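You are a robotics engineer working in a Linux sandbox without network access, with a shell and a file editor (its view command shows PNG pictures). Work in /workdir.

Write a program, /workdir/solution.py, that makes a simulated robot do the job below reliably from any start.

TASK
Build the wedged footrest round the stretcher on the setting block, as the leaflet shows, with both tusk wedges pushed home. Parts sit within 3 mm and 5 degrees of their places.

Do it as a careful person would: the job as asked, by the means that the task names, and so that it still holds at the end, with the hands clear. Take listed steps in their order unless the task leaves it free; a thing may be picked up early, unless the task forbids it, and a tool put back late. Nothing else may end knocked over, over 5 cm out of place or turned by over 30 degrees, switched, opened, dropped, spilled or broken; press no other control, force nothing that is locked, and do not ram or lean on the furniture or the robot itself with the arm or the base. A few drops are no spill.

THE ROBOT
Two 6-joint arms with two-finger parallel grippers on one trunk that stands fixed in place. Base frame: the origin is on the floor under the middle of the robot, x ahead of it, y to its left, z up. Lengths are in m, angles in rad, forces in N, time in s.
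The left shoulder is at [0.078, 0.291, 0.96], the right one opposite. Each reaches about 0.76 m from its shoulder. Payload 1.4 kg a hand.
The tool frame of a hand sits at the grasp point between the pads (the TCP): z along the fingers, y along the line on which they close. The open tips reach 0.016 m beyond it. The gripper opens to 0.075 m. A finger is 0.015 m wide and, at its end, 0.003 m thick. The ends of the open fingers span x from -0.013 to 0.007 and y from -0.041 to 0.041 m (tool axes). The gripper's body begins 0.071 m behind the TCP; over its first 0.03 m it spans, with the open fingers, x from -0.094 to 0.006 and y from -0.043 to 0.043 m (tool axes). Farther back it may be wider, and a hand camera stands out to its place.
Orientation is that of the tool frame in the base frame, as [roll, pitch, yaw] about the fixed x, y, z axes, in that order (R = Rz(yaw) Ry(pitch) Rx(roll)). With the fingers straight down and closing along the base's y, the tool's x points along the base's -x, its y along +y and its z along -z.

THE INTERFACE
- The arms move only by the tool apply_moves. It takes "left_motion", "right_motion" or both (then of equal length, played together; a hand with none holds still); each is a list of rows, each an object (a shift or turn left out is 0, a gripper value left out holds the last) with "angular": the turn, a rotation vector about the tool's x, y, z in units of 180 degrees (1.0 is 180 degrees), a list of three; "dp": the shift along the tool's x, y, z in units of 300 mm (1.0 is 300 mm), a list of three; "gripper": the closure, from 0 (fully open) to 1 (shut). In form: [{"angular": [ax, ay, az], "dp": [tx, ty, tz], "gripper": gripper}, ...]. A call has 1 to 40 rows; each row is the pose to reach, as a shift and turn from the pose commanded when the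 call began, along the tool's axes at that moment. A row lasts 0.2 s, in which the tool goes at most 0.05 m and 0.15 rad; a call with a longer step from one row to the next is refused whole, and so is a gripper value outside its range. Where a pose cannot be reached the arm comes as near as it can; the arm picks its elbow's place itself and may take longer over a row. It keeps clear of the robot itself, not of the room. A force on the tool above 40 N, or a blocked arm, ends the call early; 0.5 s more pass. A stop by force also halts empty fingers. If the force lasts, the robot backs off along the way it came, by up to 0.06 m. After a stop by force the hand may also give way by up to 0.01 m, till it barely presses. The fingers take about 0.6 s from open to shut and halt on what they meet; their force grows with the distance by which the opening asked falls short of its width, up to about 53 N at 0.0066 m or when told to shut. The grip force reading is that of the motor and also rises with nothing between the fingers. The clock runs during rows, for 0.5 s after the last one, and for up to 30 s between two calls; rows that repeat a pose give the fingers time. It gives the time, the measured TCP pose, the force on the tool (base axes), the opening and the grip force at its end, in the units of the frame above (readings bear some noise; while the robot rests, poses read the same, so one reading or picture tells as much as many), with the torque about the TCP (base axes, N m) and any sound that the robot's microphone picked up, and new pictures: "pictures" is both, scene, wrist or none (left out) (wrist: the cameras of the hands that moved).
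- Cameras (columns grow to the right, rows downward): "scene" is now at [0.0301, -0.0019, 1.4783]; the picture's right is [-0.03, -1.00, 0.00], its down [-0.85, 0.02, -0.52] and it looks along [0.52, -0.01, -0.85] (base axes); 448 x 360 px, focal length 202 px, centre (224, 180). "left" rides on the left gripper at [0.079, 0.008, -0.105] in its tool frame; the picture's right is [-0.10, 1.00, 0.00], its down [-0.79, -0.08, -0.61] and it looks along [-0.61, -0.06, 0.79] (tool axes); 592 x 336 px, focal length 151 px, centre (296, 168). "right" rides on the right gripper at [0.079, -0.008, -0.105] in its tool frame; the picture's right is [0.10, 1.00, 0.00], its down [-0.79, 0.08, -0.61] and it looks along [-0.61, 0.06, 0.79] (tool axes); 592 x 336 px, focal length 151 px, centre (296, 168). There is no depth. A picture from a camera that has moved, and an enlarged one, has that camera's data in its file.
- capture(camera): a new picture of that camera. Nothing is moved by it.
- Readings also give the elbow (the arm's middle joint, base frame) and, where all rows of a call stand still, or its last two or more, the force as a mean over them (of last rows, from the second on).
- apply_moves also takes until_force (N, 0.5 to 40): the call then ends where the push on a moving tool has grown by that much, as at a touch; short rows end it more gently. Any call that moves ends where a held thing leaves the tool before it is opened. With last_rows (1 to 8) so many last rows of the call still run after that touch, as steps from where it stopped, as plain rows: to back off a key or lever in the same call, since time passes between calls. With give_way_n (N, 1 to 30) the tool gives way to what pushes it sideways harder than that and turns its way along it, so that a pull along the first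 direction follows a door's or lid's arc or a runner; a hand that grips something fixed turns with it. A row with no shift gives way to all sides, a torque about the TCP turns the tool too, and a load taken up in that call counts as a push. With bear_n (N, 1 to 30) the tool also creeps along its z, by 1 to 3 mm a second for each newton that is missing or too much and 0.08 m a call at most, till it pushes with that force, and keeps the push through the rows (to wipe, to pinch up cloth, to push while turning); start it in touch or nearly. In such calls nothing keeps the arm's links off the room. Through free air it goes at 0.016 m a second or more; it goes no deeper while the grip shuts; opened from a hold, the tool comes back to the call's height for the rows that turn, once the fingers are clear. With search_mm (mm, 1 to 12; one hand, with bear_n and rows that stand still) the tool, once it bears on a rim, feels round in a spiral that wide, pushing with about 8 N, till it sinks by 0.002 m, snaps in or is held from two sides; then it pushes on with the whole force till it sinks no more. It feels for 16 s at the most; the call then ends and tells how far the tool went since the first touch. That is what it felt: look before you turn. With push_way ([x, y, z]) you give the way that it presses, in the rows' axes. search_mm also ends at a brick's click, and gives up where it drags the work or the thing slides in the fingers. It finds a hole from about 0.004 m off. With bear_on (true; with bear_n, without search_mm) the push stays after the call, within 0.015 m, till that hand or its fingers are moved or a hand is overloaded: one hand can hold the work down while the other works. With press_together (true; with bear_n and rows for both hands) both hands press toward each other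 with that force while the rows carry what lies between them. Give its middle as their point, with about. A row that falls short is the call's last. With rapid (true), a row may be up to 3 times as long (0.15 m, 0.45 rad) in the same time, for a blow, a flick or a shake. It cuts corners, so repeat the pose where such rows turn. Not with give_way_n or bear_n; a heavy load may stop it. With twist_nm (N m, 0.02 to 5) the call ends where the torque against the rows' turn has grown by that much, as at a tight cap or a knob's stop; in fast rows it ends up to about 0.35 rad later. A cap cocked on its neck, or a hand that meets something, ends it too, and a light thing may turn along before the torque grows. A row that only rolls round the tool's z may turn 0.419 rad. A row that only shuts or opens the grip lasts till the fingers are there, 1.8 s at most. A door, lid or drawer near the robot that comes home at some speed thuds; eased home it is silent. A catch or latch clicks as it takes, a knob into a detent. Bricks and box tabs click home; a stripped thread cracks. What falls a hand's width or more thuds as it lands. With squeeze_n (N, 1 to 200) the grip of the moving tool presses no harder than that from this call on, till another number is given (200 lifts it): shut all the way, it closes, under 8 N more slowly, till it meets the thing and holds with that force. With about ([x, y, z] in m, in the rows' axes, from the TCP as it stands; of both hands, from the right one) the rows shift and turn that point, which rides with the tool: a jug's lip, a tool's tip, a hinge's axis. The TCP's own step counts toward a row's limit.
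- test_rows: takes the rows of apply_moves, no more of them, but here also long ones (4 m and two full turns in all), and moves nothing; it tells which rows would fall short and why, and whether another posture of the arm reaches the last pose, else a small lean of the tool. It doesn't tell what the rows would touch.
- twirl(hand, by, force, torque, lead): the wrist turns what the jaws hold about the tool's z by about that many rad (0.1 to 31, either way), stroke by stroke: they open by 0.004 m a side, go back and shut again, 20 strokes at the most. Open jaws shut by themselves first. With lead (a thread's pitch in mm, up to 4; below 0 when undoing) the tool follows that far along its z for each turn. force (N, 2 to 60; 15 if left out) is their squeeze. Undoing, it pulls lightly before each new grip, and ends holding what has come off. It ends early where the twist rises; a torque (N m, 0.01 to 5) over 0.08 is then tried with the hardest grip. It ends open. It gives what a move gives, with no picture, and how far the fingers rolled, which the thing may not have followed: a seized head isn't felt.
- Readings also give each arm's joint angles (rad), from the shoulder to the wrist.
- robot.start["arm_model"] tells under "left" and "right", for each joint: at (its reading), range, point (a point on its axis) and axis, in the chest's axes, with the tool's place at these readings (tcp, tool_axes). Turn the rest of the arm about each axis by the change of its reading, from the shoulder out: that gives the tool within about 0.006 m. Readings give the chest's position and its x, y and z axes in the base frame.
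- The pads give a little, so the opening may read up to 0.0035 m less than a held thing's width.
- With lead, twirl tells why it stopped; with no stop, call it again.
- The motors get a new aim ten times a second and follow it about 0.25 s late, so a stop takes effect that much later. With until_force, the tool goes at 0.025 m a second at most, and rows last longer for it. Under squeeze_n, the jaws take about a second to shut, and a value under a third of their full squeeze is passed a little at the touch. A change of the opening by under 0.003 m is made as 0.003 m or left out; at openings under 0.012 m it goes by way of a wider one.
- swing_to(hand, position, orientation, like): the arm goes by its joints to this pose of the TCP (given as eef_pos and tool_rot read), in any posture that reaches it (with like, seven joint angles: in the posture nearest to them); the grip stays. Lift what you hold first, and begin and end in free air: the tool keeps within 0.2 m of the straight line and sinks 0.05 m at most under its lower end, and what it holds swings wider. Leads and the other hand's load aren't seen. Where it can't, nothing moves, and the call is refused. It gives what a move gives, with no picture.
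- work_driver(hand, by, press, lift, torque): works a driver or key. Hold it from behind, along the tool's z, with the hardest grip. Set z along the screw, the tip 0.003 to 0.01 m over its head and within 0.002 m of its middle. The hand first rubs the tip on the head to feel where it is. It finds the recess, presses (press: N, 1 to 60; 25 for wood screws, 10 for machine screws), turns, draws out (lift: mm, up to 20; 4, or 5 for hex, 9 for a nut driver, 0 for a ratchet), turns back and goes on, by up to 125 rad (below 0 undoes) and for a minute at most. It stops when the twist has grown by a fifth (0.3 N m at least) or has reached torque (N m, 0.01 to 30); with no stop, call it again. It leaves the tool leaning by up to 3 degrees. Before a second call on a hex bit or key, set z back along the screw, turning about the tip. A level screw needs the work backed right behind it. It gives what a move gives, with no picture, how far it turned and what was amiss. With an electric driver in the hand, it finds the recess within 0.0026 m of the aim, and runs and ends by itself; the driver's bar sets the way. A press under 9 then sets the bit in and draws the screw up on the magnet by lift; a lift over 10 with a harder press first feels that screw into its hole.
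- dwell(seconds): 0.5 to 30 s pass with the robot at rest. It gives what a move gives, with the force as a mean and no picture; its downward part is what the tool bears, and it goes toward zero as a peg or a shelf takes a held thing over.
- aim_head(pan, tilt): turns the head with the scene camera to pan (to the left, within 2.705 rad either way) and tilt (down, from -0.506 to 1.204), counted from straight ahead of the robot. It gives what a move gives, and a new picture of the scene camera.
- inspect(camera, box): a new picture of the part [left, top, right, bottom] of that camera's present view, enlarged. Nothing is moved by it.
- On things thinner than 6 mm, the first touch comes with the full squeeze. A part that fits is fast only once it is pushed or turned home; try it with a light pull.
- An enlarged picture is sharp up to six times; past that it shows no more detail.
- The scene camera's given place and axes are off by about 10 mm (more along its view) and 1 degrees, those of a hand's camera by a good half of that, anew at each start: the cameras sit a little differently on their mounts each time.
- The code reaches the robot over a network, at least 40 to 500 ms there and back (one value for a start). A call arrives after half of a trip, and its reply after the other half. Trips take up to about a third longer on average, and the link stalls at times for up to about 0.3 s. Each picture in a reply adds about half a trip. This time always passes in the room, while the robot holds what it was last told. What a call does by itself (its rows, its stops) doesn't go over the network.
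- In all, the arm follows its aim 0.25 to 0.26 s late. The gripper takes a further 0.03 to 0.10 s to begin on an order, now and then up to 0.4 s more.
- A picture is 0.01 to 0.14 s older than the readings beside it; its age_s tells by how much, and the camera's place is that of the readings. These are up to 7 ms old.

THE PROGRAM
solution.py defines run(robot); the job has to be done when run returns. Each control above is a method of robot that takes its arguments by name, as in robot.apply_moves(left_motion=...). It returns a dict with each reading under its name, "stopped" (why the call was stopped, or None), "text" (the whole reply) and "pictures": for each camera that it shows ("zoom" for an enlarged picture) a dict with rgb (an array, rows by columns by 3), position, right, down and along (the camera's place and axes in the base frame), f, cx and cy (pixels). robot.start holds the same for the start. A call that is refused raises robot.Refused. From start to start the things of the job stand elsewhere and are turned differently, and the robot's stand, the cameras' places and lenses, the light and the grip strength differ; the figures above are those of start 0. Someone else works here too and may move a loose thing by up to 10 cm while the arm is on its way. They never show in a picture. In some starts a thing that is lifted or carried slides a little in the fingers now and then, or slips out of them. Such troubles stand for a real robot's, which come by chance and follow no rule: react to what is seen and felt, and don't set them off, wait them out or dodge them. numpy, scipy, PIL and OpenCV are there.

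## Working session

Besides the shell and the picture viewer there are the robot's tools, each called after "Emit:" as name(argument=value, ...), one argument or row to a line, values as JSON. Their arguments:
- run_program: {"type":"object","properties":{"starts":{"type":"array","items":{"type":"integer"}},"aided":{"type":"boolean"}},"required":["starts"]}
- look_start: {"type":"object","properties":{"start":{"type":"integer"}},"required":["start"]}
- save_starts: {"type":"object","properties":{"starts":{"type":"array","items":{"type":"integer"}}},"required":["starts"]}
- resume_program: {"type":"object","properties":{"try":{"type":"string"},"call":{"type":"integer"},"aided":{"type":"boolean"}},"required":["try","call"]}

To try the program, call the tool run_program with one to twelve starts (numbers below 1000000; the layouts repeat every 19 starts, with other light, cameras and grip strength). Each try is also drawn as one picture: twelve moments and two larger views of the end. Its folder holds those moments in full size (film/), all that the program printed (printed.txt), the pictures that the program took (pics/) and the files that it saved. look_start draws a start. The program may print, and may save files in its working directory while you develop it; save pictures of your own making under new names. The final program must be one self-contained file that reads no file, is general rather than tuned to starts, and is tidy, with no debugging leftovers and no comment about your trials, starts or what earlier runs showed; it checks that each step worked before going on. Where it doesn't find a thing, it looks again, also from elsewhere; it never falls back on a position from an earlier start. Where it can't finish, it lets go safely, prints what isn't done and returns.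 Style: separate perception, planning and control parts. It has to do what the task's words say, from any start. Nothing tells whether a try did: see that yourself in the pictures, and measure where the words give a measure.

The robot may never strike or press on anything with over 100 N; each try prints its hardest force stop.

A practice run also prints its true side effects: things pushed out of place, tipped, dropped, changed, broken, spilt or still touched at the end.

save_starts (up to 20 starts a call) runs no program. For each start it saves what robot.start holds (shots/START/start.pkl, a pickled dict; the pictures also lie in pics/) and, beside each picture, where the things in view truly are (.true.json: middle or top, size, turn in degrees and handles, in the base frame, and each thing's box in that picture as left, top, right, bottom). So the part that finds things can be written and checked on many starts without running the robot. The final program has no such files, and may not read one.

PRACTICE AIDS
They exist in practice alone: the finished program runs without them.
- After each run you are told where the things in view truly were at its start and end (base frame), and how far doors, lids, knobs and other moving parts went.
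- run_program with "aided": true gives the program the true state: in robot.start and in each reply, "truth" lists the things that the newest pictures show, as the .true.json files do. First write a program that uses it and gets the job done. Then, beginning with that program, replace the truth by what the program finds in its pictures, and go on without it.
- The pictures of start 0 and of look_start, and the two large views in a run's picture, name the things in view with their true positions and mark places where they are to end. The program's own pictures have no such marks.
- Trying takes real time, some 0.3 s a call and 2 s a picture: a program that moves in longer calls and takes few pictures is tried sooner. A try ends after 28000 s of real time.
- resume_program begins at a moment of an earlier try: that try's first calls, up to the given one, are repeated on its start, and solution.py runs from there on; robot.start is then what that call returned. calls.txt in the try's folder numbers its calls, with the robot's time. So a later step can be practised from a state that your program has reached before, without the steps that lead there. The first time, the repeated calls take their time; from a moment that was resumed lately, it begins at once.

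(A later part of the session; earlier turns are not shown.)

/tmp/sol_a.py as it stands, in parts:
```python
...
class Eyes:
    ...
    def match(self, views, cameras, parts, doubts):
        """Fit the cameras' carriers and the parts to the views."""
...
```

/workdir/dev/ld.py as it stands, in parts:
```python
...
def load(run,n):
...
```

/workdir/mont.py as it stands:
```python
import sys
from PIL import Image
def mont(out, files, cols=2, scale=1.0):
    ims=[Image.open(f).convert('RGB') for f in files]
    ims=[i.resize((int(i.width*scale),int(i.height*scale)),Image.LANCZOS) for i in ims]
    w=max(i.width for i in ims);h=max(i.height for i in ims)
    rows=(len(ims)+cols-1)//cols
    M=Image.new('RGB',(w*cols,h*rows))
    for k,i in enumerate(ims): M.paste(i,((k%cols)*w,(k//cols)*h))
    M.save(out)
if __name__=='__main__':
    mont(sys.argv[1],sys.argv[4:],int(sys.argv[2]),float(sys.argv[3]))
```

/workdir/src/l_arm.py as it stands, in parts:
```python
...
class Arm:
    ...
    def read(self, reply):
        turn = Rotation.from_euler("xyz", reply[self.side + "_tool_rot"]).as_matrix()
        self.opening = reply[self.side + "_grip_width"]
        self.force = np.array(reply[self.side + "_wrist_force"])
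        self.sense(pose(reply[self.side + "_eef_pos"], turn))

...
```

```bash
cd /workdir; grep -n -E 'plan rail|Trouble' runs/030_start131/dbg.txt | cut -c1-220; awk '/plan rail/{f=1} f{print; c++} c>62{exit}' runs/030_start131/dbg.txt | cut -c1-190
```

```text
162:Trouble: there is no way to bring a rail to its place
171:[215] plan rail [ 533. -218.  756.] ('left', array([-46.,   0.,   7.]), 'tilt', 50, 'yaw', 0, -90, 'lean', 9, 1, 'drop', 0) (33.2s)
209:[254] plan rail [ 498. -362.  756.] ('right', array([-46.,   0.,   7.]), 'tilt', 50, 'yaw', 12, 90, 'lean', 0, 1, 'drop', 0) (0.1s)
219:Trouble: the rail is not where it was
269:[319] plan rail [ 505. -372.  756.] ('right', array([-46.,   0.,   7.]), 'tilt', 50, 'yaw', 6, 90, 'lean', 0, 1, 'drop', 0) (0.1s)
444:Trouble: the tread is not where it was
[215] plan rail [ 533. -218.  756.] ('left', array([-46.,   0.,   7.]), 'tilt', 50, 'yaw', 0, -90, 'lean', 9, 1, 'drop', 0) (33.2s)
[217] look l hand[ 0.  -0.5 -0.1  0.1 -0.1 -0.1] str:0.89/60 rai:1.00/112 leg:1.00/40 rai:0.99/108 wed:1.00/30 | str[ 0.   1.5  0.   0.   0.  -0.1]  (1.5s)
[218]   move l err[-0.8 -0.3  3.  -0.   0.  -0. ] lag[ 0.5  0.2 -1.8  0.  -0.   0. ]
[219] look l hand[-0.6 -0.3 -1.7  0.1 -0.1 -0.1] str:1.00/10 rai:0.97/93 leg:1.00/38 rai:1.00/122 wed:1.00/11 |   (0.8s)
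[220]   move l err[-1.3 -1.  -1.2  0.  -0.2 -0. ] lag[ 1.3  0.8 -1.1  0.   0.1  0. ]
[221]   move l err[ 1.5  0.4 -2.6 -0.2 -0.2  0.2] lag[ 0.4  0.5  0.5  0.1  0.2 -0.1]
[222]   move l err[-0.3  0.2 -1.4 -0.2  0.2 -0.2] lag[0.6 0.4 1.3 0.2 0.1 0. ]
[223] opening 0 [0.0112]
[224]   move l err[-0.3  1.5 -5.9  0.4  0.4  0. ] lag[ 0.2 -0.9  3.5 -0.2 -0.2 -0. ]
[225]   move l err[-0.   0.5 -4.1  0.3  0.3 -0.1] lag[ 0.2 -1.2  6.  -0.4 -0.4  0.1]
[226] look l hand[ 0.6  0.3 -0.2  0.1 -0.   0. ] rai:0.99/85 leg:1.00/21 rai:0.97/47 | rai[ 1.4  0.5 -0.6 -0.5  0.7 -0.6]  (0.9s)
[228] look l hand[ 3.9 -0.6  4.7 -0.2 -0.7 -0. ] str:0.94/18 peg:0.88/31 leg:0.95/306 rai:0.99/72 leg:0.90/54 rai:1.00/3 peg:1.00/6 peg:0.59/4 wed:1.00/20 | peg[-1.7 -0.4  0.   0.   0.  -0.1
[229]   move l err[-1.1  0.8 -4.2  0.2  0.3  0.1] lag[ 0.7 -0.5  2.5 -0.1 -0.2 -0.1]
[229] >> sink left  32  
[230]   move l err[ 0.5 -0.4  2.7 -0.1 -0.3 -0.4] lag[ 0.3 -0.3  0.9 -0.1  0.   0.1]
[231]   move l err[ 0.1  0.1  2.5 -0.4 -0.2  0.1] lag[ 0.3 -0.3 -0.6  0.2  0.1  0.1]
[232]   move l err[-0.4 -1.4 -2.6 -0.1  0.4 -0.2] lag[ 0.5  0.5  0.9  0.2 -0.1  0.2]
[233]   move l err[ 0.5 -1.   1.   0.  -0.2 -0. ] lag[0.2 1.1 0.4 0.2 0.  0.2]
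[234]   move l err[ 0.3 -0.1  2.3 -0.1 -0.2  0.2] lag[ 0.   1.1 -1.   0.3  0.1  0.1]
[236] look l hand[-2.8  0.5 -2.7 -0.1  0.6  0. ] str:0.99/177 peg:1.00/8 leg:0.94/454 rai:0.99/199 leg:1.00/168 peg:1.00/8 wed:0.99/79 wed:1.00/18 | leg[-0.2  0.3  1.5  0.2 -0.5 -0.2] wed[ 0
[237]   move l err[-0.3  1.1 -2.8  0.2  0.3 -0. ] lag[ 0.2  0.4  0.7  0.2 -0.1  0.1]
[238]   move l err[ 0.1  0.6 -2.2  0.   0.1  0. ] lag[ 0.1  0.1  2.   0.1 -0.1  0.1]
[239]   move l err[-0.3 -0.2  2.6  0.2 -0.1  0. ] lag[ 0.2  0.1  2.   0.1 -0.1  0. ]
[239] >> sink left  16  
[240]   move l err[-0.4 -0.4  1.1  0.   0.1  0.1] lag[ 0.4  0.4  1.3  0.1 -0.2 -0. ]
[242] look l hand[-1.9 -0.4 -1.5 -0.2  0.1 -0.1] str:0.84/216 leg:0.89/420 rai:0.95/190 leg:1.00/149 rai:1.00/1 wed:0.44/94 wed:1.00/18 | str[1.4 0.7 0.  0.  0.  0. ]  (2.3s)
[243]   move l err[ 0.7 -0.9  2.5 -0.1 -0.3 -0.2] lag[ 0.   0.9 -0.2  0.1 -0.   0.1]
[244]   move l err[-0.1 -1.6 -1.4 -0.1 -0.1 -0.2] lag[0.1 1.9 0.6 0.2 0.1 0.2]
[245]   move l err[ 0.3  0.8  0.6  0.1  0.3 -0.1] lag[-0.1  1.4  0.3  0.1 -0.1  0.2]
[246]   move l err[-0.8 -0.2  3.7 -0.4 -0.2  0.1] lag[ 0.2  1.5  0.3  0.2 -0.1  0.2]
[247]   move l err[-1.  -0.2  6.3 -0.3  0.1 -0. ] lag[ 0.5  1.5  0.3  0.3 -0.1  0.2]
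[248]   move l err[-2.5 -1.  13.5 -0.8  0.1 -0. ] lag[ 1.2  1.8  0.3  0.5 -0.1  0.2]
[249]   move l err[-0.1  0.2  0.3  0.1  0.2  0.1] lag[0. 0. 0. 0. 0. 0.]
[250] opening 0.019200000000000002 [0.0192]
[251]   move l err[ 1.2 -0.1 -1.1  0.  -0.  -0. ] lag[-0.7  0.1  0.6 -0.   0.   0. ]
[252]   move l err[-1.3 -0.5 -6.7  0.1  0.5  0.1] lag[ 0.   0.4  4.7 -0.  -0.3 -0. ]
[254] look l hand[-1.3  0.1 -1.3  0.1  0.3 -0. ] str:0.98/174 peg:0.85/13 leg:0.97/555 rai:1.00/243 leg:0.98/236 peg:1.00/9 wed:0.98/54 wed:1.00/18 | peg[ 1.7 -0.2  0.   0.   0.   0. ] wed[ 
[254] FITTED rail 0 1 [-0.1 -0.3  0.7] 0.7 833s 
[254] plan rail [ 498. -362.  756.] ('right', array([-46.,   0.,   7.]), 'tilt', 50, 'yaw', 12, 90, 'lean', 0, 1, 'drop', 0) (0.1s)
[257] look r hand[ 0.2  0.   0.1  0.4 -0.   0. ] str:0.93/54 rai:0.81/10 leg:0.91/54 rai:0.94/83 wed:0.93/32 |   (1.1s)
[258]   move r err[ 1.7 -2.1  1.3 -0.3 -0.  -0.1] lag[-1.   1.2 -0.8  0.2  0.   0. ]
[259] look r hand[-1.3  0.9  0.3  0.1  0.1  0. ] str:0.97/30 rai:0.87/10 leg:0.99/65 rai:0.97/99 wed:0.92/24 |   (0.9s)
[260]   move r err[-0.4  0.3  0.9  0.  -0.2  0.2] lag[-0.8  1.1 -1.4  0.2  0.2 -0.1]
[261]   move r err[-1.1  0.9 -1.4  0.1  0.1 -0.1] lag[-0.1  0.5 -0.5  0.1  0.1  0. ]
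[262] opening 0 [0.0112]
[263]   move r err[ 1.2  0.  -1.5 -0.2 -0.  -0. ] lag[-0.7 -0.   0.9  0.1  0.   0. ]
[264]   move r err[-1.8  0.2 -2.2  0.   0.3  0. ] lag[ 0.3 -0.1  2.3  0.1 -0.2  0. ]
[265] look r hand[-0.  -0.2  0.1  0.   0.   0. ] str:0.96/47 rai:0.93/46 leg:0.94/67 rai:0.66/87 wed:0.85/28 | rai[ 0.9 -0.4  1.6  0.7  4.1  0.2] LOST ['rail'] (1.8s)
Trouble: the rail is not where it was
[265] >> take_stock
[265] >> retire left
[265] >> retire right
[266] opening 0 [0.0107]
[267]   move r err[-1.   0.1 -4.2  0.2  0.6  0.1] lag[ 0.6 -0.1  2.5 -0.1 -0.4 -0.1]
[268]   move r err[-0.5  0.2 -0.7  0.   0.1  0. ] lag[ 0.9 -0.2  2.9 -0.1 -0.4 -0.1]
[268] >> deliver 
[268] >> stand right 
[270] look r hand[-0.4 -0.1  0.2  0.1  0.   0.1] str:0.98/37 rai:0.78/23 leg:0.97/58 rai:0.91/68 wed:0.94/25 | rai[-4.1  1.8 10.6 -2.6  7.1 -0.1]  (1.9s)
[271]   move r err[ 7.9 -0.8 12.3 -0.5 -2.1  0.4] lag[-4.7  0.5 -7.4  0.3  1.3 -0.2]
[272] look r hand[-0.5  0.5  0.1  0.   0.   0.1] rai:0.89/25 leg:1.00/16 rai:0.69/90 |  LOST ['rail'] (1.6s)
[274]   move r err[-0.   0.3 -0.   0.  -0.1  0.2] lag[0. 0. 0. 0. 0. 0.]
[275] opening 0.0187 [0.0187]
[276]   move r err[-0.7  2.3 -3.2 -0.   0.1  0.8] lag[ 0.4 -1.4  1.9  0.  -0.1 -0.5]
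```

```bash
cd /workdir; python3 - <<'E'
import pickle,glob,re
for f in sorted(glob.glob('/workdir/runs/0[23][089]_start*/log.pkl')):
    L=pickle.load(open(f,'rb'))
    for n,e in enumerate(L):
        if e['r'].get('stopped'): print(f.split('/')[-2],n,e['name'],e['r']['stopped'])
E
grep -n -i -E 'force|hardest' runs/030_start131/printed.txt | head; grep -n -v -E 'apply_moves$|inspect$' runs/030_start131/calls.txt | head -20;  awk '/plan rail/{f=1} f{print; c++} c>75{exit}' runs/030_start133/dbg.txt | cut -c1-170
```

```text
029_start124 451 apply_moves stopped in row 7 (left hand): the held thing left the tool; the commanded pose is now the measured one
029_start124 479 apply_moves stopped in row 5 (left hand): the held thing left the tool; the commanded pose is now the measured one
030_start131 273 apply_moves stopped in row 7 (right hand): the force on the tool passed its limit at 42 N (the readings are from after the stop); the commanded pose is now the measured one
3:3 2.4 s swing_to
4:4 3.3 s swing_to
6:6 8.7 s aim_head
278:278 540.3 s swing_to
[184] plan rail [ 488. -432.  756.] ('right', array([46., -0.,  7.]), 'tilt', 50, 'yaw', -31, 90, 'lean', 6, 1, 'drop', 0) (0.5s)
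[187] look r hand[-0.1  0.3 -0.7  0.1  0.  -0. ] rai:1.00/77 rai:0.95/109 |   (1.0s)
[188]   move r err[ 0.7 -0.4  2.1 -0.1  0.1 -0.2] lag[-0.4  0.3 -1.3  0.  -0.   0.1]
[189] look r hand[-0.3  0.6  0.7  0.  -0.1  0.1] rai:0.99/79 rai:0.99/128 |   (1.3s)
[190]   move r err[ 1.1  0.1  1.2  0.  -0.1 -0.1] lag[-1.   0.2 -2.   0.   0.   0.2]
[191]   move r err[-1.   0.3 -1.9  0.1 -0.1  0.3] lag[-0.5  0.  -0.9 -0.   0.1  0.1]
[192]   move r err[-0.7  1.6 -1.6  0.1  0.2  0.1] lag[-0.1 -0.9  0.1 -0.1 -0.1 -0. ]
[193] opening 0 [0.0113]
[194]   move r err[ 0.2  0.5 -2.2 -0.1  0.1  0. ] lag[-0.1 -0.3  1.3  0.1 -0.  -0. ]
[195]   move r err[-1.5 -0.2 -2.3  0.   0.3  0. ] lag[ 0.8 -0.2  2.7  0.  -0.2 -0. ]
[196] look r hand[-0.   0.3 -0.1  0.   0.   0. ] rai:1.00/58 rai:0.90/54 |   (1.0s)
[198] look r hand[-1.7 -0.5 -0.4 -0.1  0.1  0.1] str:1.00/12 peg:1.00/14 leg:0.93/56 rai:1.00/59 tre:0.60/4 leg:0.94/302 tre:1.00/17 peg:1.00/6 wed:0.93/14 |   (1.6s)
[199]   move r err[-1.  -2.5  1.8 -0.5  0.3 -0.2] lag[ 0.6  1.5 -1.1  0.3 -0.2  0.1]
[199] >> sink right  32  
[200]   move r err[ 0.   1.3 -1.6  0.3  0.   0.1] lag[ 0.6  0.7 -0.2  0.1 -0.2  0.1]
[201]   move r err[-1.   0.7 -2.3  0.1 -0.1  0.1] lag[ 1.2  0.3  1.2  0.  -0.1 -0. ]
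[202]   move r err[ 0.5 -0.5 -2.7 -0.1  0.1 -0.1] lag[ 0.9  0.6  2.8  0.1 -0.2  0. ]
[203]   move r err[-1.7 -0.  -1.5 -0.   0.4 -0. ] lag[ 2.   0.7  3.8  0.1 -0.4  0.1]
[204]   move r err[ 2.3  0.5  5.9  0.2 -0.7  0. ] lag[ 0.6  0.4  0.2 -0.1  0.   0.1]
[206] look r hand[-0.8  0.2 -0.2 -0.1 -0.  -0. ] str:1.00/159 peg:0.97/32 leg:0.97/214 rai:0.97/195 leg:0.95/487 tre:0.95/16 peg:1.00/1 wed:1.00/12 wed:0.82/58 |   (1.8s)
[207]   move r err[-0.6 -0.3 -2.4 -0.2  0.4 -0. ] lag[ 1.   0.6  1.6  0.1 -0.2  0.1]
[208]   move r err[ 1.9  0.2  3.3 -0.1 -0.7  0.1] lag[0.4 0.5 1.6 0.1 0.  0. ]
[208] >> sink right  16  
[209]   move r err[0.3 0.3 3.3 0.2 0.3 0. ] lag[ 0.2  0.3 -0.4 -0.  -0.2 -0. ]
[210]   move r err[-0.4  1.   3.   0.3 -0.1  0. ] lag[ 0.4 -0.3 -2.2 -0.2 -0.1 -0. ]
[211]   move r err[ 0.3  0.2  2.6  0.5 -0.1  0. ] lag[ 0.3 -0.5 -3.7 -0.5 -0.  -0. ]
[212]   move r err[ 0.6  0.9  2.3  0.3 -0.1  0.1] lag[-0.1 -1.  -5.1 -0.7 -0.  -0.1]
[213]   move r err[-0.5  1.3  2.4  0.4 -0.3  0.2] lag[ 0.2 -1.8 -6.6 -0.9  0.2 -0.2]
[215] look r hand[-0.4  0.5  0.3 -0.  -0.2  0. ] str:1.00/207 peg:0.98/45 leg:0.96/179 rai:0.99/192 leg:0.95/439 tre:1.00/1 peg:1.00/2 peg:1.00/5 peg:1.00/9 wed:1.00/11 w
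[216]   move r err[ 0.8  0.3  3.3  0.4 -0.2 -0. ] lag[-0.3 -2.  -8.5 -1.1  0.3 -0.1]
[217]   move r err[-0.5  1.4  2.3  0.4 -0.5  0.2] lag[ 0.  -2.8 -9.9 -1.3  0.6 -0.3]
[218]   move r err[ 0.4  1.   2.6  0.2 -0.1  0.1] lag[ -0.2  -3.4 -11.5  -1.5   0.7  -0.3]
[219]   move r err[-0.2  2.5  2.7  0.4 -0.1  0.3] lag[ -0.2  -4.9 -13.1  -1.7   0.7  -0.5]
[220]   move r err[ 0.2  1.5  2.6  0.4 -0.2  0.2] lag[ -0.3  -5.8 -14.7  -1.9   0.8  -0.6]
[221]   move r err[-1.3  0.3 11.9  0.5 -0.2  0.1] lag[  0.1  -5.9 -14.7  -2.1   0.9  -0.6]
[222]   move r err[-0.5  0.7 15.9  0.7  0.   0.2] lag[  0.3  -6.1 -14.7  -2.3   0.9  -0.7]
[223]   move r err[-0.1  1.9  1.5  0.4  0.1  0.2] lag[  0.3  -7.3 -15.   -2.5   0.8  -0.8]
[224]   move r err[0.1 0.2 0.6 0.3 0.1 0. ] lag[  0.2  -7.4 -15.   -2.8   0.7  -0.8]
[225]   move r err[-0.9  0.4 10.6  0.5  0.1  0.1] lag[  0.5  -7.5 -15.   -2.9   0.7  -0.8]
[226]   move r err[-1.   0.8 14.7  0.6  0.2 -0.2] lag[  0.8  -7.8 -15.   -3.    0.6  -0.8]
[227]   move r err[ 0.6 -0.5  0.6  0.1  0.5 -0.1] lag[  0.5  -7.5 -15.   -3.    0.3  -0.7]
[228]   move r err[-0.2 -0.5  0.  -0.1  0.1 -0.1] lag[  0.6  -7.2 -15.   -2.9   0.3  -0.7]
[230] look r hand[-1.2  0.  -0.3  0.1  0.1  0.3] str:0.86/232 peg:0.85/52 leg:0.97/179 rai:0.98/193 leg:0.84/442 tre:1.00/3 peg:1.00/2 peg:1.00/5 peg:1.00/9 wed:1.00/12 w
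[231]   move r err[-1.9 -0.3  0.4  0.2  0.4 -0. ] lag[  1.7  -7.  -15.   -3.    0.   -0.6]
[232]   move r err[-2.4  1.4 -0.3  0.   0.7  0.1] lag[  3.2  -7.9 -14.8  -3.   -0.4  -0.7]
[233]   move r err[-1.7  0.3 -0.2  0.1  0.4  0.1] lag[  4.2  -8.  -14.7  -3.   -0.6  -0.7]
[234]   move r err[-1.5 -0.7 -0.7 -0.1  0.7  0. ] lag[  5.1  -7.6 -14.3  -3.   -1.   -0.7]
[235]   move r err[-1.9 -0.9 -1.2 -0.1  0.3 -0.1] lag[  6.2  -7.1 -13.5  -2.9  -1.2  -0.7]
[236]   move r err[-2.6 -0.6  9.1  0.1  0.4 -0.1] lag[  7.   -6.9 -13.5  -2.9  -1.3  -0.7]
[237]   move r err[-2.5 -1.2 12.7  0.2  0.8 -0.1] lag[  7.7  -6.6 -13.5  -3.   -1.6  -0.6]
[238]   move r err[-0.6 -1.  -2.1 -0.1  0.9 -0.3] lag[  8.1  -6.  -12.3  -2.9  -2.1  -0.5]
[239]   move r err[-0.8  0.1 -2.  -0.3  0.6 -0.2] lag[  8.6  -6.  -11.1  -2.7  -2.5  -0.4]
[240]   move r err[-1.1 -0.4 -1.4 -0.2  0.2 -0.2] lag[  9.3  -5.8 -10.3  -2.6  -2.6  -0.3]
[241]   move r err[-0.  -1.2 -0.9 -0.3  0.3 -0.3] lag[ 9.3 -5.1 -9.7 -2.4 -2.8 -0.1]
[242]   move r err[-1.9  0.2 -2.6 -0.6  0.5 -0.1] lag[10.4 -5.2 -8.2 -2.1 -3.  -0. ]
[243]   move r err[-0.3 -1.1 -2.4 -0.2  0.5 -0.1] lag[10.7 -4.5 -6.7 -2.  -3.   0. ]
[244]   move r err[-0.8  0.9 -2.2 -0.2  0.5  0.1] lag[11.2 -5.  -5.4 -1.9 -3.  -0.1]
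[245]   move r err[-0.1 -0.2 -2.  -0.2  0.5 -0. ] lag[11.2 -4.9 -4.2 -1.8 -3.  -0. ]
[246]   move r err[-0.4 -1.1  8.8  0.2  0.6  0. ] lag[11.3 -4.6 -4.2 -1.8 -3.  -0.1]
[247]   move r err[-1.  -0.4 12.5  0.2  0.4  0. ] lag[11.6 -4.5 -4.2 -1.9 -3.  -0.1]
[248]   move r err[ 0.1 -0.4 -2.2 -0.3  1.1  0. ] lag[11.6 -4.3 -2.9 -1.7 -3.  -0.1]
[250] look r hand[-1.1 -0.2  0.5  0.2  0.   0.3] str:0.85/232 peg:0.82/56 leg:0.98/172 rai:0.93/189 leg:0.78/430 peg:1.00/2 peg:1.00/5 peg:1.00/9 wed:1.00/12 wed:0.72/75 
[251]   move r err[-0.9 -0.2 -1.1 -0.   0.8  0.3] lag[12.1 -4.1 -2.2 -1.7 -3.  -0.2]
[252]   move r err[-1.8 -0.3 -1.5 -0.2  1.1  0.2] lag[13.2 -4.  -1.3 -1.6 -3.  -0.3]
[253]   move r err[-1.1 -0.5 -0.9 -0.1  0.8  0.1] lag[13.9 -3.7 -0.8 -1.5 -3.  -0.4]
[254]   move r err[-0.6  0.  -0.7 -0.2  1.   0.1] lag[14.2 -3.7 -0.3 -1.4 -3.  -0.4]
[255]   move r err[-0.4 -0.4 -1.2  0.1  1.2  0.1] lag[14.4 -3.5  0.4 -1.5 -3.  -0.5]
[256]   move r err[-1.9  1.4  9.1  0.1  1.3  0.2] lag[15.  -3.9  0.4 -1.5 -3.  -0.6]
[257]   move r err[-2.  -0.  12.2  0.2  1.3 -0.1] lag[15.  -3.9  0.4 -1.5 -3.  -0.5]
[258]   move r err[ 0.  -0.6 -1.9 -0.1  1.6  0. ] lag[15.  -3.5  1.5 -1.5 -3.  -0.5]
[259]   move r err[-0.4 -0.8 -0.9 -0.2  1.3 -0.1] lag[15.  -3.   2.  -1.3 -3.  -0.5]
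[260]   move r err[-1.   1.9 -0.8 -0.2  1.3  0.1] lag[15.  -4.2  2.5 -1.2 -3.  -0.6]
[261]   move r err[-0.2 -0.3 -0.6 -0.3  1.5 -0.1] lag[15.  -4.   2.9 -1.  -3.  -0.5]
[262]   move r err[ 0.  -0.7 -0.8 -0.2  1.5 -0.1] lag[15.  -3.6  3.4 -0.9 -3.  -0.4]
[263]   move r err[-0.6 -1.2 -1.5 -0.3  1.6 -0. ] lag[15.  -2.9  4.3 -0.7 -3.  -0.4]
[264]   move r err[-0.4 -1.5 -0.7 -0.1  1.3 -0. ] lag[15.  -2.   4.7 -0.6 -3.  -0.4]
```

```bash
cd /workdir; cat dev/tr.py | head -30; python3 dev/tr.py runs/030_start133 rail 196 300 | head -30; grep -n -E 'Trouble|press|FITTED rail' runs/030_start133/dbg.txt; ls runs/030_start133 | grep -E 'ov_02[0-9]'; cat src/c_parts.py | sed -n 1,116p
```

```text
"""tr.py run name n0 n1 : truth and estimate relative to the stretcher"""
exec(open('/workdir/dev/ld.py').read())
run,name,n0,n1=sys.argv[1],sys.argv[2],int(sys.argv[3]),int(sys.argv[4])
L=loadlog(run); K=pickle.load(open(f'/workdir/runs/{run}/looks.pkl','rb')); st=None
for k in K:
    n=k['n']; T=[t for l in L[n-2:n+1] for t in l['r'].get('truth',[])]
    st=([t for t in T if t['name']=='tenoned stretcher'] or [st])[-1]
    if not n0<=n<=n1: continue
    S=[w for nm,w,p in k['parts'] if nm=='stretcher'][0]; Tt=upright(st['centre'],st['yaw']*DEG)
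    for nm,w,p in k['parts']:
        if nm==name and (p=='hand' or len(sys.argv)>5):
            e=inverse(S)@w; c=[t for t in T if KINDS.get(t['name']) and KINDS[t['name']].name==name]
            t=min(c,key=lambda t:np.linalg.norm(np.array(t['centre'])-w[:3,3])) if c else None
            rr=[l['r'] for l in L[:n+1] if 'left_joint angles' in l['r']][-1]
            print(n,'est',np.round(e[:3,3]*1e3,1),'yaw',round(yaw_of(w)/DEG,1),'tilt',round(np.arccos(w[2,2])/DEG,1),np.round(e[:2,2]/DEG,1),'| true',t and (np.round(apply(inverse(Tt),t['centre'])*1e3),t['yaw'],t['tilt']),st['centre'],st['yaw'],'elbow',round(rr[k['arm']+'_joint angles'][3],2),'F',rr[k['arm']+'_wrist_force'])
265:Trouble: the rail does not go into its seat
328:[377] FITTED rail 0 1 [ 0.1 -0.7  0.6] 1.1 1102s 
329:   press with right tilt 38
330:[377] >> press  right 
388:[440] FITTED rail 0 -1 [-0.1  0.6  0.5] 0.5 1209s 
ov_0206.jpg
ov_0215.jpg
ov_0230.jpg
ov_0250.jpg
ov_0276.jpg


TABLE = 0.74


class Kind:
    """A sort of part: its shape, the turns after which it looks the same, and how the fingers take it.

    They close along the axis across, on the given width, from a gap to either side, with their pads
    at one of the holds. It goes into its seat from above and must find an opening at each of the heights
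    called gates. If the hand has no room down there, it lets go at one of the heights called drops.
    """

    def __init__(self, name, shape, weight, across, width, holds=(), gates=(0,), drops=(0,), turns=2, flips=False, gap=7):
        self.name, self.shape, self.weight, self.across, self.turns = name, shape, weight, across, turns
        self.width, self.holds, self.gates, self.gap = width * MM, np.array(holds) * MM, np.array(gates) * MM, gap * MM
        self.drops, self.opening, self.lies_at = np.array(drops) * MM, self.width + 2 * self.gap, TABLE - shape.low[2]
        self.symmetries = np.array([pose(turn=rotation(2 * np.pi * step / turns * Z) @ rotation(flip * np.pi * X))
                                    for flip in range(1 + flips) for step in range(turns)])
        self.proper, self.axes, self.fallen = self, np.eye(4), []

    def may_fall(self, up, across, width, holds):
        """Add a way in which it may come to lie, as a kind of its own with axes of its own."""
        axes = np.array([np.cross(unit(across), unit(up)), unit(across), unit(up)]).T
        holds = [hold @ axes + rise * Z for rise in (0, 2) for hold in np.array(holds)]
        kind = Kind(self.name, self.shape.turned(axes), self.weight, Y, width, holds, turns=1, gap=6)
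        kind.proper, kind.axes = self, pose(turn=axes)
        self.fallen.append(kind)


def leg_shape():
    shape = Shape()
    radius = (42.5 ** 2 + 25.6 ** 2) / (2 * 25.6)
    arch = [(radius * np.sin(angle), -34.3 - radius + radius * np.cos(angle))
            for angle in np.linspace(0, np.arcsin(42.5 / radius), 9)]
    notch = [(59.5, 60), (58.8, 59.2), (58.8, 44), (45.9, 44), (45.9, 59.2), (45.2, 60)]
    shape.add_plate(mirrored(arch + [(68, -60), (68, 60)] + notch), (Y, Z, X), 10)
    shape.add_plate(rectangle((-21.2, 21.2), (-10.6, 9.2)), (Y, Z, X), 10, hole=True)
    for side in (1, -1):
        shape.add_plate(circle((0, side * 35), 5.6), (X, Y, Z), 60, hole=True, faces=(1,))
        for ys, zs in (((43, 68), (-60, 44)), ((59.2, 68), (44, 60)), ((21.5, 44), (-38, 44))):
            shape.add_box((-10, 10), side * np.array(ys), zs)
    return shape.add_box((-10, 10), (-45.5, 45.5), (9.5, 60)).add_box((-10, 10), (-39, 39), (-33, -11.5))


def stretcher_shape():
    shape = Shape()
    tenon = [(90, -28), (90, -20), (141, -20), (142, -19), (142, 19), (141, 20), (90, 20), (90, 28)]
    shape.add_plate(mirrored(tenon), (X, Y, Z), 9)
    for side in (1, -1):
        shape.add_plate(rectangle((side * 108.8, side * 123.5), (-6.8, 6.8)), (X, Y, Z), 9, hole=True, faces=(1,))
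    shape.add_box((-90, 90), (-28, 28), (-9, 9)).add_box((-142, 142), (-19.5, 19.5), (-9, 9))
    return shape


def rail_shape():
    shape = Shape()
    notch = [(88.4, -16), (89.4, -15), (89.4, 0), (110.8, 0), (110.8, -15), (111.8, -16)]
    shape.add_plate(mirrored(notch + [(130, -16), (130, 16)]), (X, Z, Y), 6)
    for xs, zs in (((-130, 130), (0, 16)), ((-88, 88), (-16, 0)), ((112, 130), (-16, 0)), ((-130, -112), (-16, 0))):
        shape.add_box(xs, (-6, 6), zs)
    return shape


def board_shape(length, width, holes=()):
    shape = Shape()
    shape.add_plate(rectangle((-length / 2, length / 2), (-width / 2, width / 2)), (X, Y, Z), 9)
    for hole in holes:
        shape.add_plate(circle((hole, 0), 5.4), (X, Y, Z), 9, hole=True)
    return shape.add_box((-length / 2, length / 2), (-width / 2, width / 2), (-9, 9))


def wedge_shape():
    """Its straight face, which belongs against the leg, looks along -x."""
    return Shape(grain=5).add_convex([(x, y, z) for x, z in ((-8, 32), (8, 32), (-8, -32), (1, -32)) for y in (-6, 6)])


def peg_shape():
    rings = ((3.8, -20), (4.9, -18.9), (4.9, 18.9), (3.8, 20))
    return Shape(grain=5).add_convex([(x, y, z) for radius, z in rings for x, y in circle((0, 0), radius, 16)], 0.6)


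STRETCHER = Kind("stretcher", stretcher_shape(), 1.2, Y, 56, [(0, 0, 6)])
STRETCHER.lies_at += 50 * MM
LEG = Kind("leg", leg_shape(), 1.4, X, 20, [(0, y, 38) for y in (0, -12, 12, -24, 24)])
RAIL = Kind("rail", rail_shape(), 0.45, Y, 12, [(x, 0, 2) for x in (0, -20, 20, -40, 40, -60, 60, -78, 78, -118, 118)], gates=(32, 16))
TREAD = Kind("tread", board_shape(280, 58, (-100, 100)), 1.4, Y, 58, [(x, 0, 3) for x in (0, -20, 20, -40, 40, -60, 60)],
             gates=(18,), flips=True, gap=5)
HOLDER = Kind("peg holder", board_shape(271, 48), 1.3, Y, 48, [(x, 0, 3) for x in (0, -44, 44, -88, 88)])
WEDGE = Kind("wedge", wedge_shape(), 0.06, Y, 12, [(x, 0, z) for z in (24, 28) for x in (0, 2, 4, 6)], gates=(33,),
             drops=(0, 5, 10, 17), turns=1, gap=6)
PEG = Kind("peg", peg_shape(), 0.02, Y, 10, [(0, 0, 14)], gates=(22,), turns=24, flips=True, gap=6)
LEG.may_fall(X, Z, 25, [(1, y, -23) for y in (7, -7)])
RAIL.may_fall(Y, Z, 32, [(x, 3.5, 0) for x in (60, -60, 78, -78, 40, -40)])
RAIL.may_fall(-Z, Y, 12, [(x, 0, -2) for x in (60, -60, 78, -78, 40, -40)])
PEG.may_fall(X, Y, 10, [(4.5, 0, z) for z in (-13, 13)])
WEDGE.may_fall(X, Y, 12, [(1.5, 0, -20)])
WEDGE.may_fall((-64, 0, 7), Y, 12, [(-7.3, 0, -20)])
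WEDGE.may_fall(Y, (64, 0, -3.5), 11, [(-2.8, 3.5, -20)])
WEDGE.may_fall(-Y, (64, 0, -3.5), 11, [(-2.8, -3.5, -20)])
BLOCK = Shape().add_box((-46, 46), (-36, 36), (-59, -4))

IN_HOLDER = {PEG: [pose((x * MM, 0, 17 * MM)) for x in (-66, -22, 22, 66)],
             WEDGE: [upright((x * MM, 0, 28 * MM), yaw) @ pose(2.8 * MM * X) for yaw in (0, np.pi) for x in (-111.5, 111.5)]}


def place_of(kind, end=0, side=0):
    """Where a part belongs, in the stretcher's axes: at which end, and to which side."""
    along, across, up = {LEG: (100, 0, 1), WEDGE: (118, 0, 6.5), RAIL: (0, 52.5, 45),
                         PEG: (100, 35, 59), TREAD: (0, 35, 70)}[kind]
    return upright(np.array([end * along, side * across, up]) * MM, np.pi if end < 0 else 0)


SIGNS = (1, -1)
SEATS = [*((LEG, end, 0) for end in SIGNS), *((WEDGE, end, 0) for end in SIGNS), *((RAIL, 0, side) for side in SIGNS),
         *((PEG, end, side) for side in SIGNS for end in SIGNS), *((TREAD, 0, side) for side in SIGNS)]Traceback (most recent call last):
  File "/workdir/dev/tr.py", line 4, in <module>
    L=loadlog(run); K=pickle.load(open(f'/workdir/runs/{run}/looks.pkl','rb')); st=None
  File "<string>", line 3, in loadlog
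FileNotFoundError: [Errno 2] No such file or directory: '/workdir/runs/runs/030_start133/log.pkl'
```

```bash
cd /workdir; python3 dev/tr.py 030_start133 rail 196 380 | cut -c1-220; python3 mont.py v/a.png 2 1.0 runs/030_start133/ov_0215.jpg runs/030_start133/ov_0230.jpg; sed -n 262,330p runs/030_start133/dbg.txt | cut -c1-150 | grep -v '   move'
```

```text
196 est [426.4 -52.4  97.9] yaw 148.6 tilt 0.7 [0.1 0.7] | true (array([423., -53.,  98.]), 148.0, 0) [0.551, 0.001, 0.799] -90.0 elbow 2.26 F [0.4, 0.7, -0.8]
198 est [  8.2  43.2 107.9] yaw -90.4 tilt 5.7 [-0.7 -5.6] | true (array([  8.,  43., 108.]), -91.0, 6) [0.551, 0.001, 0.799] -90.0 elbow 0.55 F [-1.2, -0.1, -1.1]
206 est [-1.8 48.4 86.9] yaw -89.8 tilt 6.8 [ 0.3 -6.8] | true (array([-2., 49., 87.]), -90.0, 7) [0.551, 0.001, 0.799] -90.0 elbow 0.62 F [1.8, 0.7, 0.1]
215 est [-2.4 51.1 68.3] yaw -89.8 tilt 6.4 [ 0.4 -6.4] | true (array([-2., 51., 68.]), -90.0, 6) [0.552, 0.001, 0.799] -90.0 elbow 0.63 F [-0.6, 0.8, 1.2]
230 est [-1.1 50.5 65.6] yaw -89.6 tilt 5.3 [ 0.4 -5.3] | true (array([-3., 52., 65.]), -90.0, 5) [0.551, -0.002, 0.799] -90.0 elbow 0.59 F [4.8, 0.2, 3.6]
250 est [ 0.2 51.  63. ] yaw -89.4 tilt 4.4 [-0.1 -4.4] | true (array([-4., 51., 62.]), -90.0, 4) [0.552, -0.004, 0.799] -90.0 elbow 0.53 F [-4.8, 0.0, -0.6]
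276 est [-2.  51.4 63.1] yaw -89.7 tilt 4.4 [-0.6 -4.3] | true (array([-4., 51., 63.]), -90.0, 4) [0.552, -0.003, 0.799] -90.0 elbow 0.56 F [3.2, -0.1, 0.9]
302 est [ 0.5 50.4 65.8] yaw -90.4 tilt 4.5 [-1.1 -4.3] | true (array([-5., 51., 64.]), -91.0, 4) [0.551, -0.005, 0.799] -91.0 elbow 0.62 F [-8.6, -1.6, -2.7]
314 est [423.9 -51.5  48.3] yaw 148.6 tilt 1.4 [0.5 1.4] | true (array([422., -46.,  46.]), 148.0, 2) [0.551, -0.004, 0.799] -91.0 elbow 2.37 F [0.1, 0.1, 1.1]
316 est [423.8 -51.8 -24.4] yaw 148.5 tilt 0.1 [-0.  -0.1] | true (array([422., -46., -27.]), 148.0, 1) [0.551, -0.004, 0.799] -91.0 elbow 2.45 F [-0.5, -0.5, 0.0]
348 est [419.7 -44.2  95.8] yaw 148.0 tilt 0.7 [0.3 0.7] | true (array([418., -42.,  96.]), 148.0, 0) [0.551, -0.004, 0.799] -91.0 elbow 2.24 F [0.4, 0.3, -1.1]
350 est [ 10.9  44.8 108.4] yaw -90.9 tilt 5.7 [-0.6 -5.6] | true (array([ 10.,  44., 107.]), -91.0, 5) [0.551, -0.004, 0.799] -91.0 elbow 0.54 F [7.6, 0.4, -0.3]
358 est [-1.2 49.1 85.1] yaw -90.2 tilt 6.4 [ 0.  -6.3] | true (array([-2., 49., 84.]), -90.0, 6) [0.551, -0.004, 0.799] -91.0 elbow 0.61 F [1.8, 0.7, -0.5]
368 est [ 0.6 53.4 64.9] yaw -90.7 tilt 6.2 [ 0.2 -6.1] | true (array([-1., 53., 64.]), -91.0, 6) [0.551, -0.004, 0.799] -91.0 elbow 0.67 F [-6.6, -1.6, -1.1]
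Trouble: the rail does not go into its seat
[309] >> take_stock
[309] >> retire left
[309] >> retire right
[310] opening 0 [0.0113]
[312] >> deliver 
[312] >> stand right 
[314] look r hand[ 0.3 -0.6  0.3 -0.  -0.1 -0.1] rai:1.00/59 rai:0.92/81 |   (0.7s)
[316] look r hand[-0.1 -0.1  0.4  0.  -0.  -0. ] rai:1.00/59 rai:0.98/55 |   (0.9s)
[323] opening 0.019299999999999998 [0.0191]
[326] look r hand[ 0.2  0.5 -0.4  0.1 -0.   0. ] rai:1.00/79 rai:0.97/117 |   (0.7s)
[336] map None
[336] found s(538,-13,-90) p(398,-89,-81) r(491,-432,148) t(476,407,176) r(495,-310,4) t(489,269,175)
[336] plan rail [ 491. -432.  756.] ('right', array([46., -0.,  7.]), 'tilt', 50, 'yaw', -32, 90, 'lean', 6, 1, 'drop', 0) (0.3s)
[338] look r hand[ 0.3 -0.  -0.   0.  -0.1 -0. ] rai:1.00/80 rai:0.96/116 |   (0.7s)
[340] look r hand[-0.1  0.2  0.6 -0.  -0.1  0. ] rai:1.00/78 rai:0.99/116 |   (0.8s)
[345] opening 0 [0.0113]
[348] look r hand[-0.1  0.6 -0.2  0.1  0.   0.1] rai:1.00/58 rai:0.91/65 |   (0.8s)
[350] look r hand[-0.4 -1.  -1.6 -0.2 -0.   0. ] str:1.00/12 peg:1.00/15 leg:0.89/51 rai:0.97/59 tre:1.00/3 leg:0.95/291 tre:1.00/19 wed:0.92/12 | str
[351] >> sink right  32  
[358] look r hand[-0.3  0.4  0.2 -0.1 -0.   0. ] str:0.98/164 peg:0.97/32 leg:0.97/215 rai:0.98/195 leg:0.88/488 tre:1.00/16 peg:1.00/1 wed:1.00/11 we
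[364] >> sink right  16  
[368] look r hand[ 0.7  0.2  0.8 -0.  -0.2  0. ] str:0.90/230 peg:1.00/44 leg:0.98/178 rai:0.99/193 leg:0.95/429 peg:1.00/2 peg:1.00/5 peg:1.00/9 wed:
[373] opening 0.0189 [0.0191]
[377] look r hand[-0.4  0.5 -0.3  0.1  0.1 -0.1] str:0.98/175 peg:0.98/57 leg:0.95/254 rai:0.98/237 tre:1.00/2 leg:0.96/505 tre:1.00/16 peg:1.00/2 peg
[377] FITTED rail 0 1 [ 0.1 -0.7  0.6] 1.1 1102s 
   press with right tilt 38
[377] >> press  right 
```

View /workdir/v/a.png

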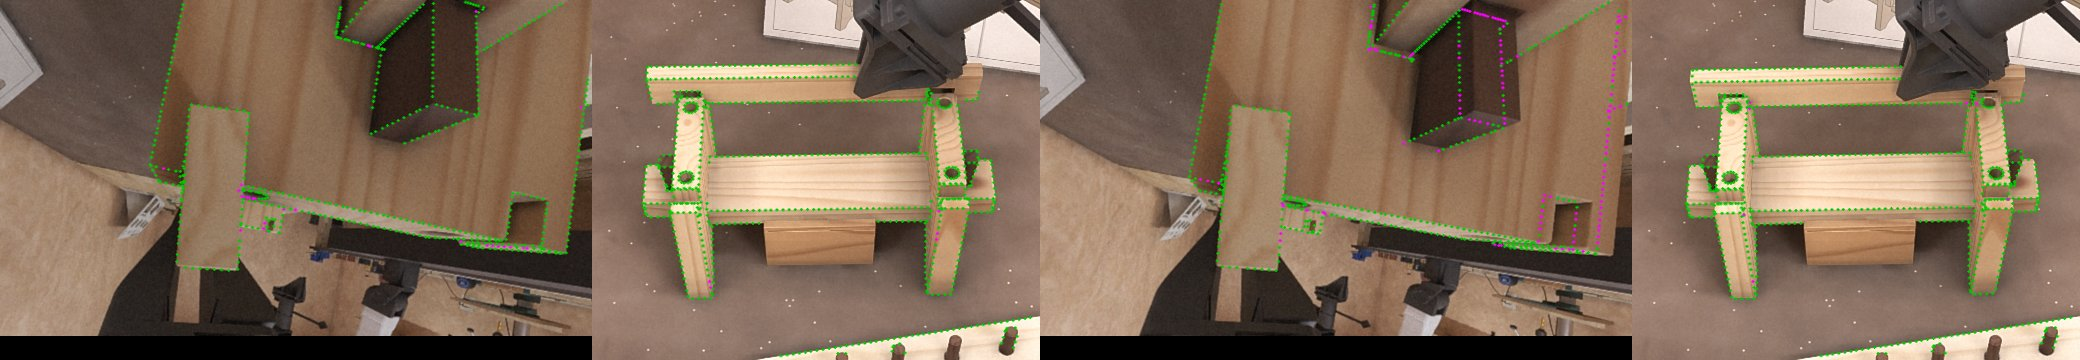

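```bash
cd /workdir; python3 - <<'E'
import glob,re,collections
for f in sorted(glob.glob('/workdir/runs/02[3-9]_start*/dbg.txt')+glob.glob('/workdir/runs/030_start*/dbg.txt')):
    T=open(f).read().split('\n'); out=[]; cur=None
    for l in T:
        m=re.match(r'\[(\d+)\] >> sink (\w+) +(\d+)',l)
        n=re.match(r'\[(\d+)\]',l)
        if cur and (m or 'opening' in l or 'Trouble' in l or '>> ' in l):
            out.append((cur[0],cur[1])); cur=None
        if m: cur=[int(m[3]),0]
        elif cur and '  move' in l: cur[1]+=1
    g=collections.defaultdict(list)
    for a,b in out: g[a].append(b)
    print(f.split('/')[-2],{k:v for k,v in g.items() if k in (32,16,18,22,33)})
E
python3 dev/tr.py 030_start128 rail 185 330 | cut -c1-200;  awk '/plan rail/{f=1} f{print; c++} c>125{exit}' runs/030_start128/dbg.txt | cut -c1-150 | grep -v '   move' | tail -n 22
```

```text
023_start111 {33: [6, 3], 32: [10, 4], 16: [8, 3], 22: [8, 7, 5, 4], 18: [13, 5]}
023_start98 {33: [6, 4], 32: [11, 6], 16: [7, 10], 22: [7, 6, 6, 7], 18: [6, 13]}
024_start109 {}
024_start60 {}
024_start79 {}
025_start101 {}
025_start102 {33: [9, 4], 32: [5, 6], 16: [11, 6], 22: [10, 6, 7, 4], 18: [13, 9]}
025_start103 {33: [7, 3], 32: [4, 5], 16: [9, 3], 22: [5, 6, 6, 6], 18: [6, 6]}
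025_start104 {}
025_start105 {}
025_start108 {33: [3, 5], 32: [10, 3], 16: [9, 5], 22: [9, 5, 4, 6], 18: [6, 7]}
025_start110 {33: [10, 4], 32: [8, 5], 16: [5, 4], 22: [8, 6, 5, 8], 18: [8, 8]}
025_start112 {}
025_start113 {33: [4, 4], 32: [5, 5], 16: [6, 3], 22: [7, 5, 5, 6], 18: [4, 4]}
025_start95 {}
025_start97 {}
025_start99 {}
026_start105 {}
026_start108 {}
026_start95 {}
026_start99 {}
027_start114 {33: [6, 8], 32: [11, 6], 16: [9, 5], 22: [9, 8, 6, 6], 18: [8, 8]}
027_start115 {33: [4, 6], 32: [7, 5], 16: [5, 3], 22: [5, 5, 6, 6], 18: [7, 5]}
027_start116 {33: [8, 4], 32: [6, 7], 16: [9, 4], 22: [5, 7, 5, 5], 18: [8, 7]}
027_start117 {33: [5, 10]}
027_start118 {33: [6, 7], 32: [5, 7], 16: [8, 8], 22: [5, 7, 9, 8], 18: [11, 5]}
027_start119 {33: [4, 5], 32: [7, 6], 16: [6, 6], 22: [5, 7, 7, 5], 18: [6, 4]}
027_start120 {33: [4, 4], 32: [3, 3], 16: [5, 3], 22: [5, 8, 7, 5], 18: [10, 7]}
027_start121 {33: [8, 5], 32: [3, 9], 16: [10, 3], 22: [9, 9, 8, 5], 18: [9, 9]}
028_start114 {}
028_start115 {}
028_start116 {}
028_start118 {}
029_start117 {33: [7, 10], 32: [5, 6], 16: [12, 8], 22: [5, 9, 4, 10], 18: [11, 7]}
029_start121 {33: [12, 16], 32: [7, 5], 16: [6, 4], 22: [12, 5, 6, 9], 18: [13, 11]}
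029_start122 {33: [5, 5], 32: [3, 7], 16: [9, 4], 22: [9, 6, 6, 8], 18: [9, 6]}
029_start123 {33: [3, 10], 32: [4, 4], 16: [7, 3], 22: [10, 11, 7, 6], 18: [10, 5]}
029_start124 {33: [7, 6], 32: [6, 3], 16: [4, 3], 22: [9, 6, 5, 6], 18: [9, 5]}
029_start125 {33: [7, 6], 32: [8, 9], 16: [5, 6], 22: [7, 6, 8, 6], 18: [8, 8]}
029_start126 {33: [8, 8], 32: [7, 7], 16: [7, 6], 22: [6, 7, 4, 7], 18: [10, 6]}
029_start127 {33: [8, 12], 32: [4, 4], 16: [4, 4], 22: [7, 9, 5, 5], 18: [5, 5]}
030_start128 {33: [4, 6], 32: [7], 16: [98]}
030_start129 {33: [7, 3], 32: [2, 5], 16: [4, 5], 22: [4, 4, 10, 7], 18: [6, 5]}
030_start130 {33: [8, 4], 32: [5, 6], 16: [9, 4], 22: [7, 7, 5, 5], 18: [7, 5]}
030_start131 {33: [7, 5], 32: [8, 2], 16: [8, 3], 22: [9, 10, 6, 6], 18: [9, 6]}
030_start132 {33: [4, 5], 32: [6, 4], 16: [8, 4], 22: [6, 6, 5, 10], 18: [5, 4]}
030_start133 {33: [6, 5], 32: [7, 11, 4], 16: [91, 6, 3], 22: [5, 6, 4, 9], 18: [6, 9]}
030_start134 {33: [6, 6], 32: [7, 7], 16: [12, 3], 22: [5, 7, 6, 6], 18: [10, 9]}
030_start135 {33: [10, 5], 32: [3, 5], 16: [4, 3]}
187 est [342.3 -46.   96.9] yaw 2.1 tilt 3.1 [0.  3.1] | true (array([340., -43.,  95.]), 1.0, 4) [0.551, -0.05, 0.799] -90.0 elbow 2.28 F [-0.7, -0.8, -1.5]
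189 est [  4.4  49.3 103.9] yaw 91.0 tilt 5.3 [-0.7 -5.2] | true (array([  2.,  52., 104.]), 90.0, 6) [0.551, -0.05, 0.799] -90.0 elbow 0.48 F [-4.8, -0.1, -1.2]
197 est [ 0.6 48.  80.6] yaw 91.7 tilt 6.3 [ 0.3 -6.3] | true (array([-4., 50., 79.]), 91.0, 7) [0.551, -0.05, 0.799] -90.0 elbow 0.74 F [2.7, 0.3, -0.3]
206 est [-2.6 49.5 70.4] yaw 91.4 tilt 6.2 [ 1.2 -6.1] | true (array([-7., 51., 69.]), 90.0, 6) [0.551, -0.05, 0.799] -90.0 elbow 0.75 F [-2.2, -1.5, 1.6]
222 est [-0.7 51.2 66.2] yaw 90.7 tilt 5.3 [ 0.6 -5.3] | true (array([-7., 51., 67.]), 90.0, 5) [0.552, -0.049, 0.799] -90.0 elbow 0.75 F [-6.5, 0.6, 3.1]
248 est [-0.1 51.2 63.5] yaw 91.0 tilt 4.1 [ 0.3 -4.1] | true (array([-6., 51., 63.]), 90.0, 4) [0.552, -0.051, 0.799] -90.0 elbow 0.67 F [1.5, 0.3, 2.1]
274 est [-1.3 51.1 64.2] yaw 91.1 tilt 4.1 [-0.4 -4.1] | true (array([-7., 51., 63.]), 90.0, 4) [0.552, -0.052, 0.799] -90.0 elbow 0.65 F [6.6, -0.2, 0.5]
300 est [-0.4 51.2 64.8] yaw 90.7 tilt 4.1 [-0.8 -4. ] | true (array([-7., 52., 64.]), 90.0, 4) [0.551, -0.053, 0.799] -90.0 elbow 0.67 F [1.2, -0.3, 0.2]
[175] plan rail [ 516. -380.  756.] ('right', array([-46.,   0.,   7.]), 'tilt', 50, 'yaw', 2, 92, 'lean', 6, 1, 'drop', 0) (1.5s)
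[178] look r hand[ 0.4 -0.1  0.7  0.2 -0.   0. ] str:0.91/66 leg:0.98/103 rai:1.00/82 wed:0.98/41 |   (1.0s)
[180] look r hand[-0.5  0.2  0.1  0.1  0.1 -0. ] str:0.93/33 leg:1.00/74 rai:1.00/92 wed:1.00/24 |   (1.0s)
[184] opening 0 [0.0112]
[187] look r hand[-0.2 -0.3  0.1  0.   0.   0. ] str:0.90/56 leg:0.96/86 rai:1.00/58 wed:0.96/40 | rai[ 0.6  0.1  0.7 -0.1  2.7 -0.1]  (1.7s)
[189] look r hand[-4.9 -0.6 -5.8 -0.2  0.9  0.1] str:0.83/15 peg:0.92/26 leg:0.93/278 rai:1.00/9 tre:1.00/3 leg:0.97/55 rai:0.97/59 tre:1.00/23 peg:0.
[190] >> sink right  32  
[197] look r hand[ 0.8 -0.7  1.5 -0.1 -0.  -0. ] str:0.84/229 peg:0.18/17 leg:0.63/473 rai:1.00/155 leg:0.94/182 rai:0.89/203 wed:1.00/14 wed:0.61/74 
[199] >> sink right  16  
[206] look r hand[-0.1 -0.1  1.6  0.1 -0.3  0.2] str:0.85/246 peg:0.00/9 leg:0.81/367 rai:1.00/165 leg:1.00/154 rai:0.87/200 wed:1.00/14 wed:0.47/71 |
[222] look r hand[-0.7  0.1  1.3 -0.  -0.  -0. ] str:0.84/254 peg:0.00/12 leg:0.73/361 rai:1.00/166 leg:0.97/143 rai:0.90/202 wed:1.00/14 wed:0.67/69 
[248] look r hand[-0.5 -0.4  0.5  0.  -0.1  0.2] str:0.84/246 peg:0.00/17 leg:0.76/362 rai:1.00/166 leg:0.99/147 rai:0.92/204 wed:1.00/14 wed:0.64/68 
[274] look r hand[-0.1 -0.5 -0.1 -0.1 -0.3  0.1] str:0.84/247 peg:0.00/15 leg:0.79/374 rai:1.00/166 leg:0.99/152 rai:0.93/202 wed:1.00/14 wed:0.63/64 
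[300] look r hand[-0.3 -0.1  0.3 -0.  -0.2  0.2] str:0.83/251 peg:0.00/14 leg:0.80/388 rai:1.00/165 leg:0.99/151 rai:0.93/203 wed:0.87/13 wed:0.59/61 
```

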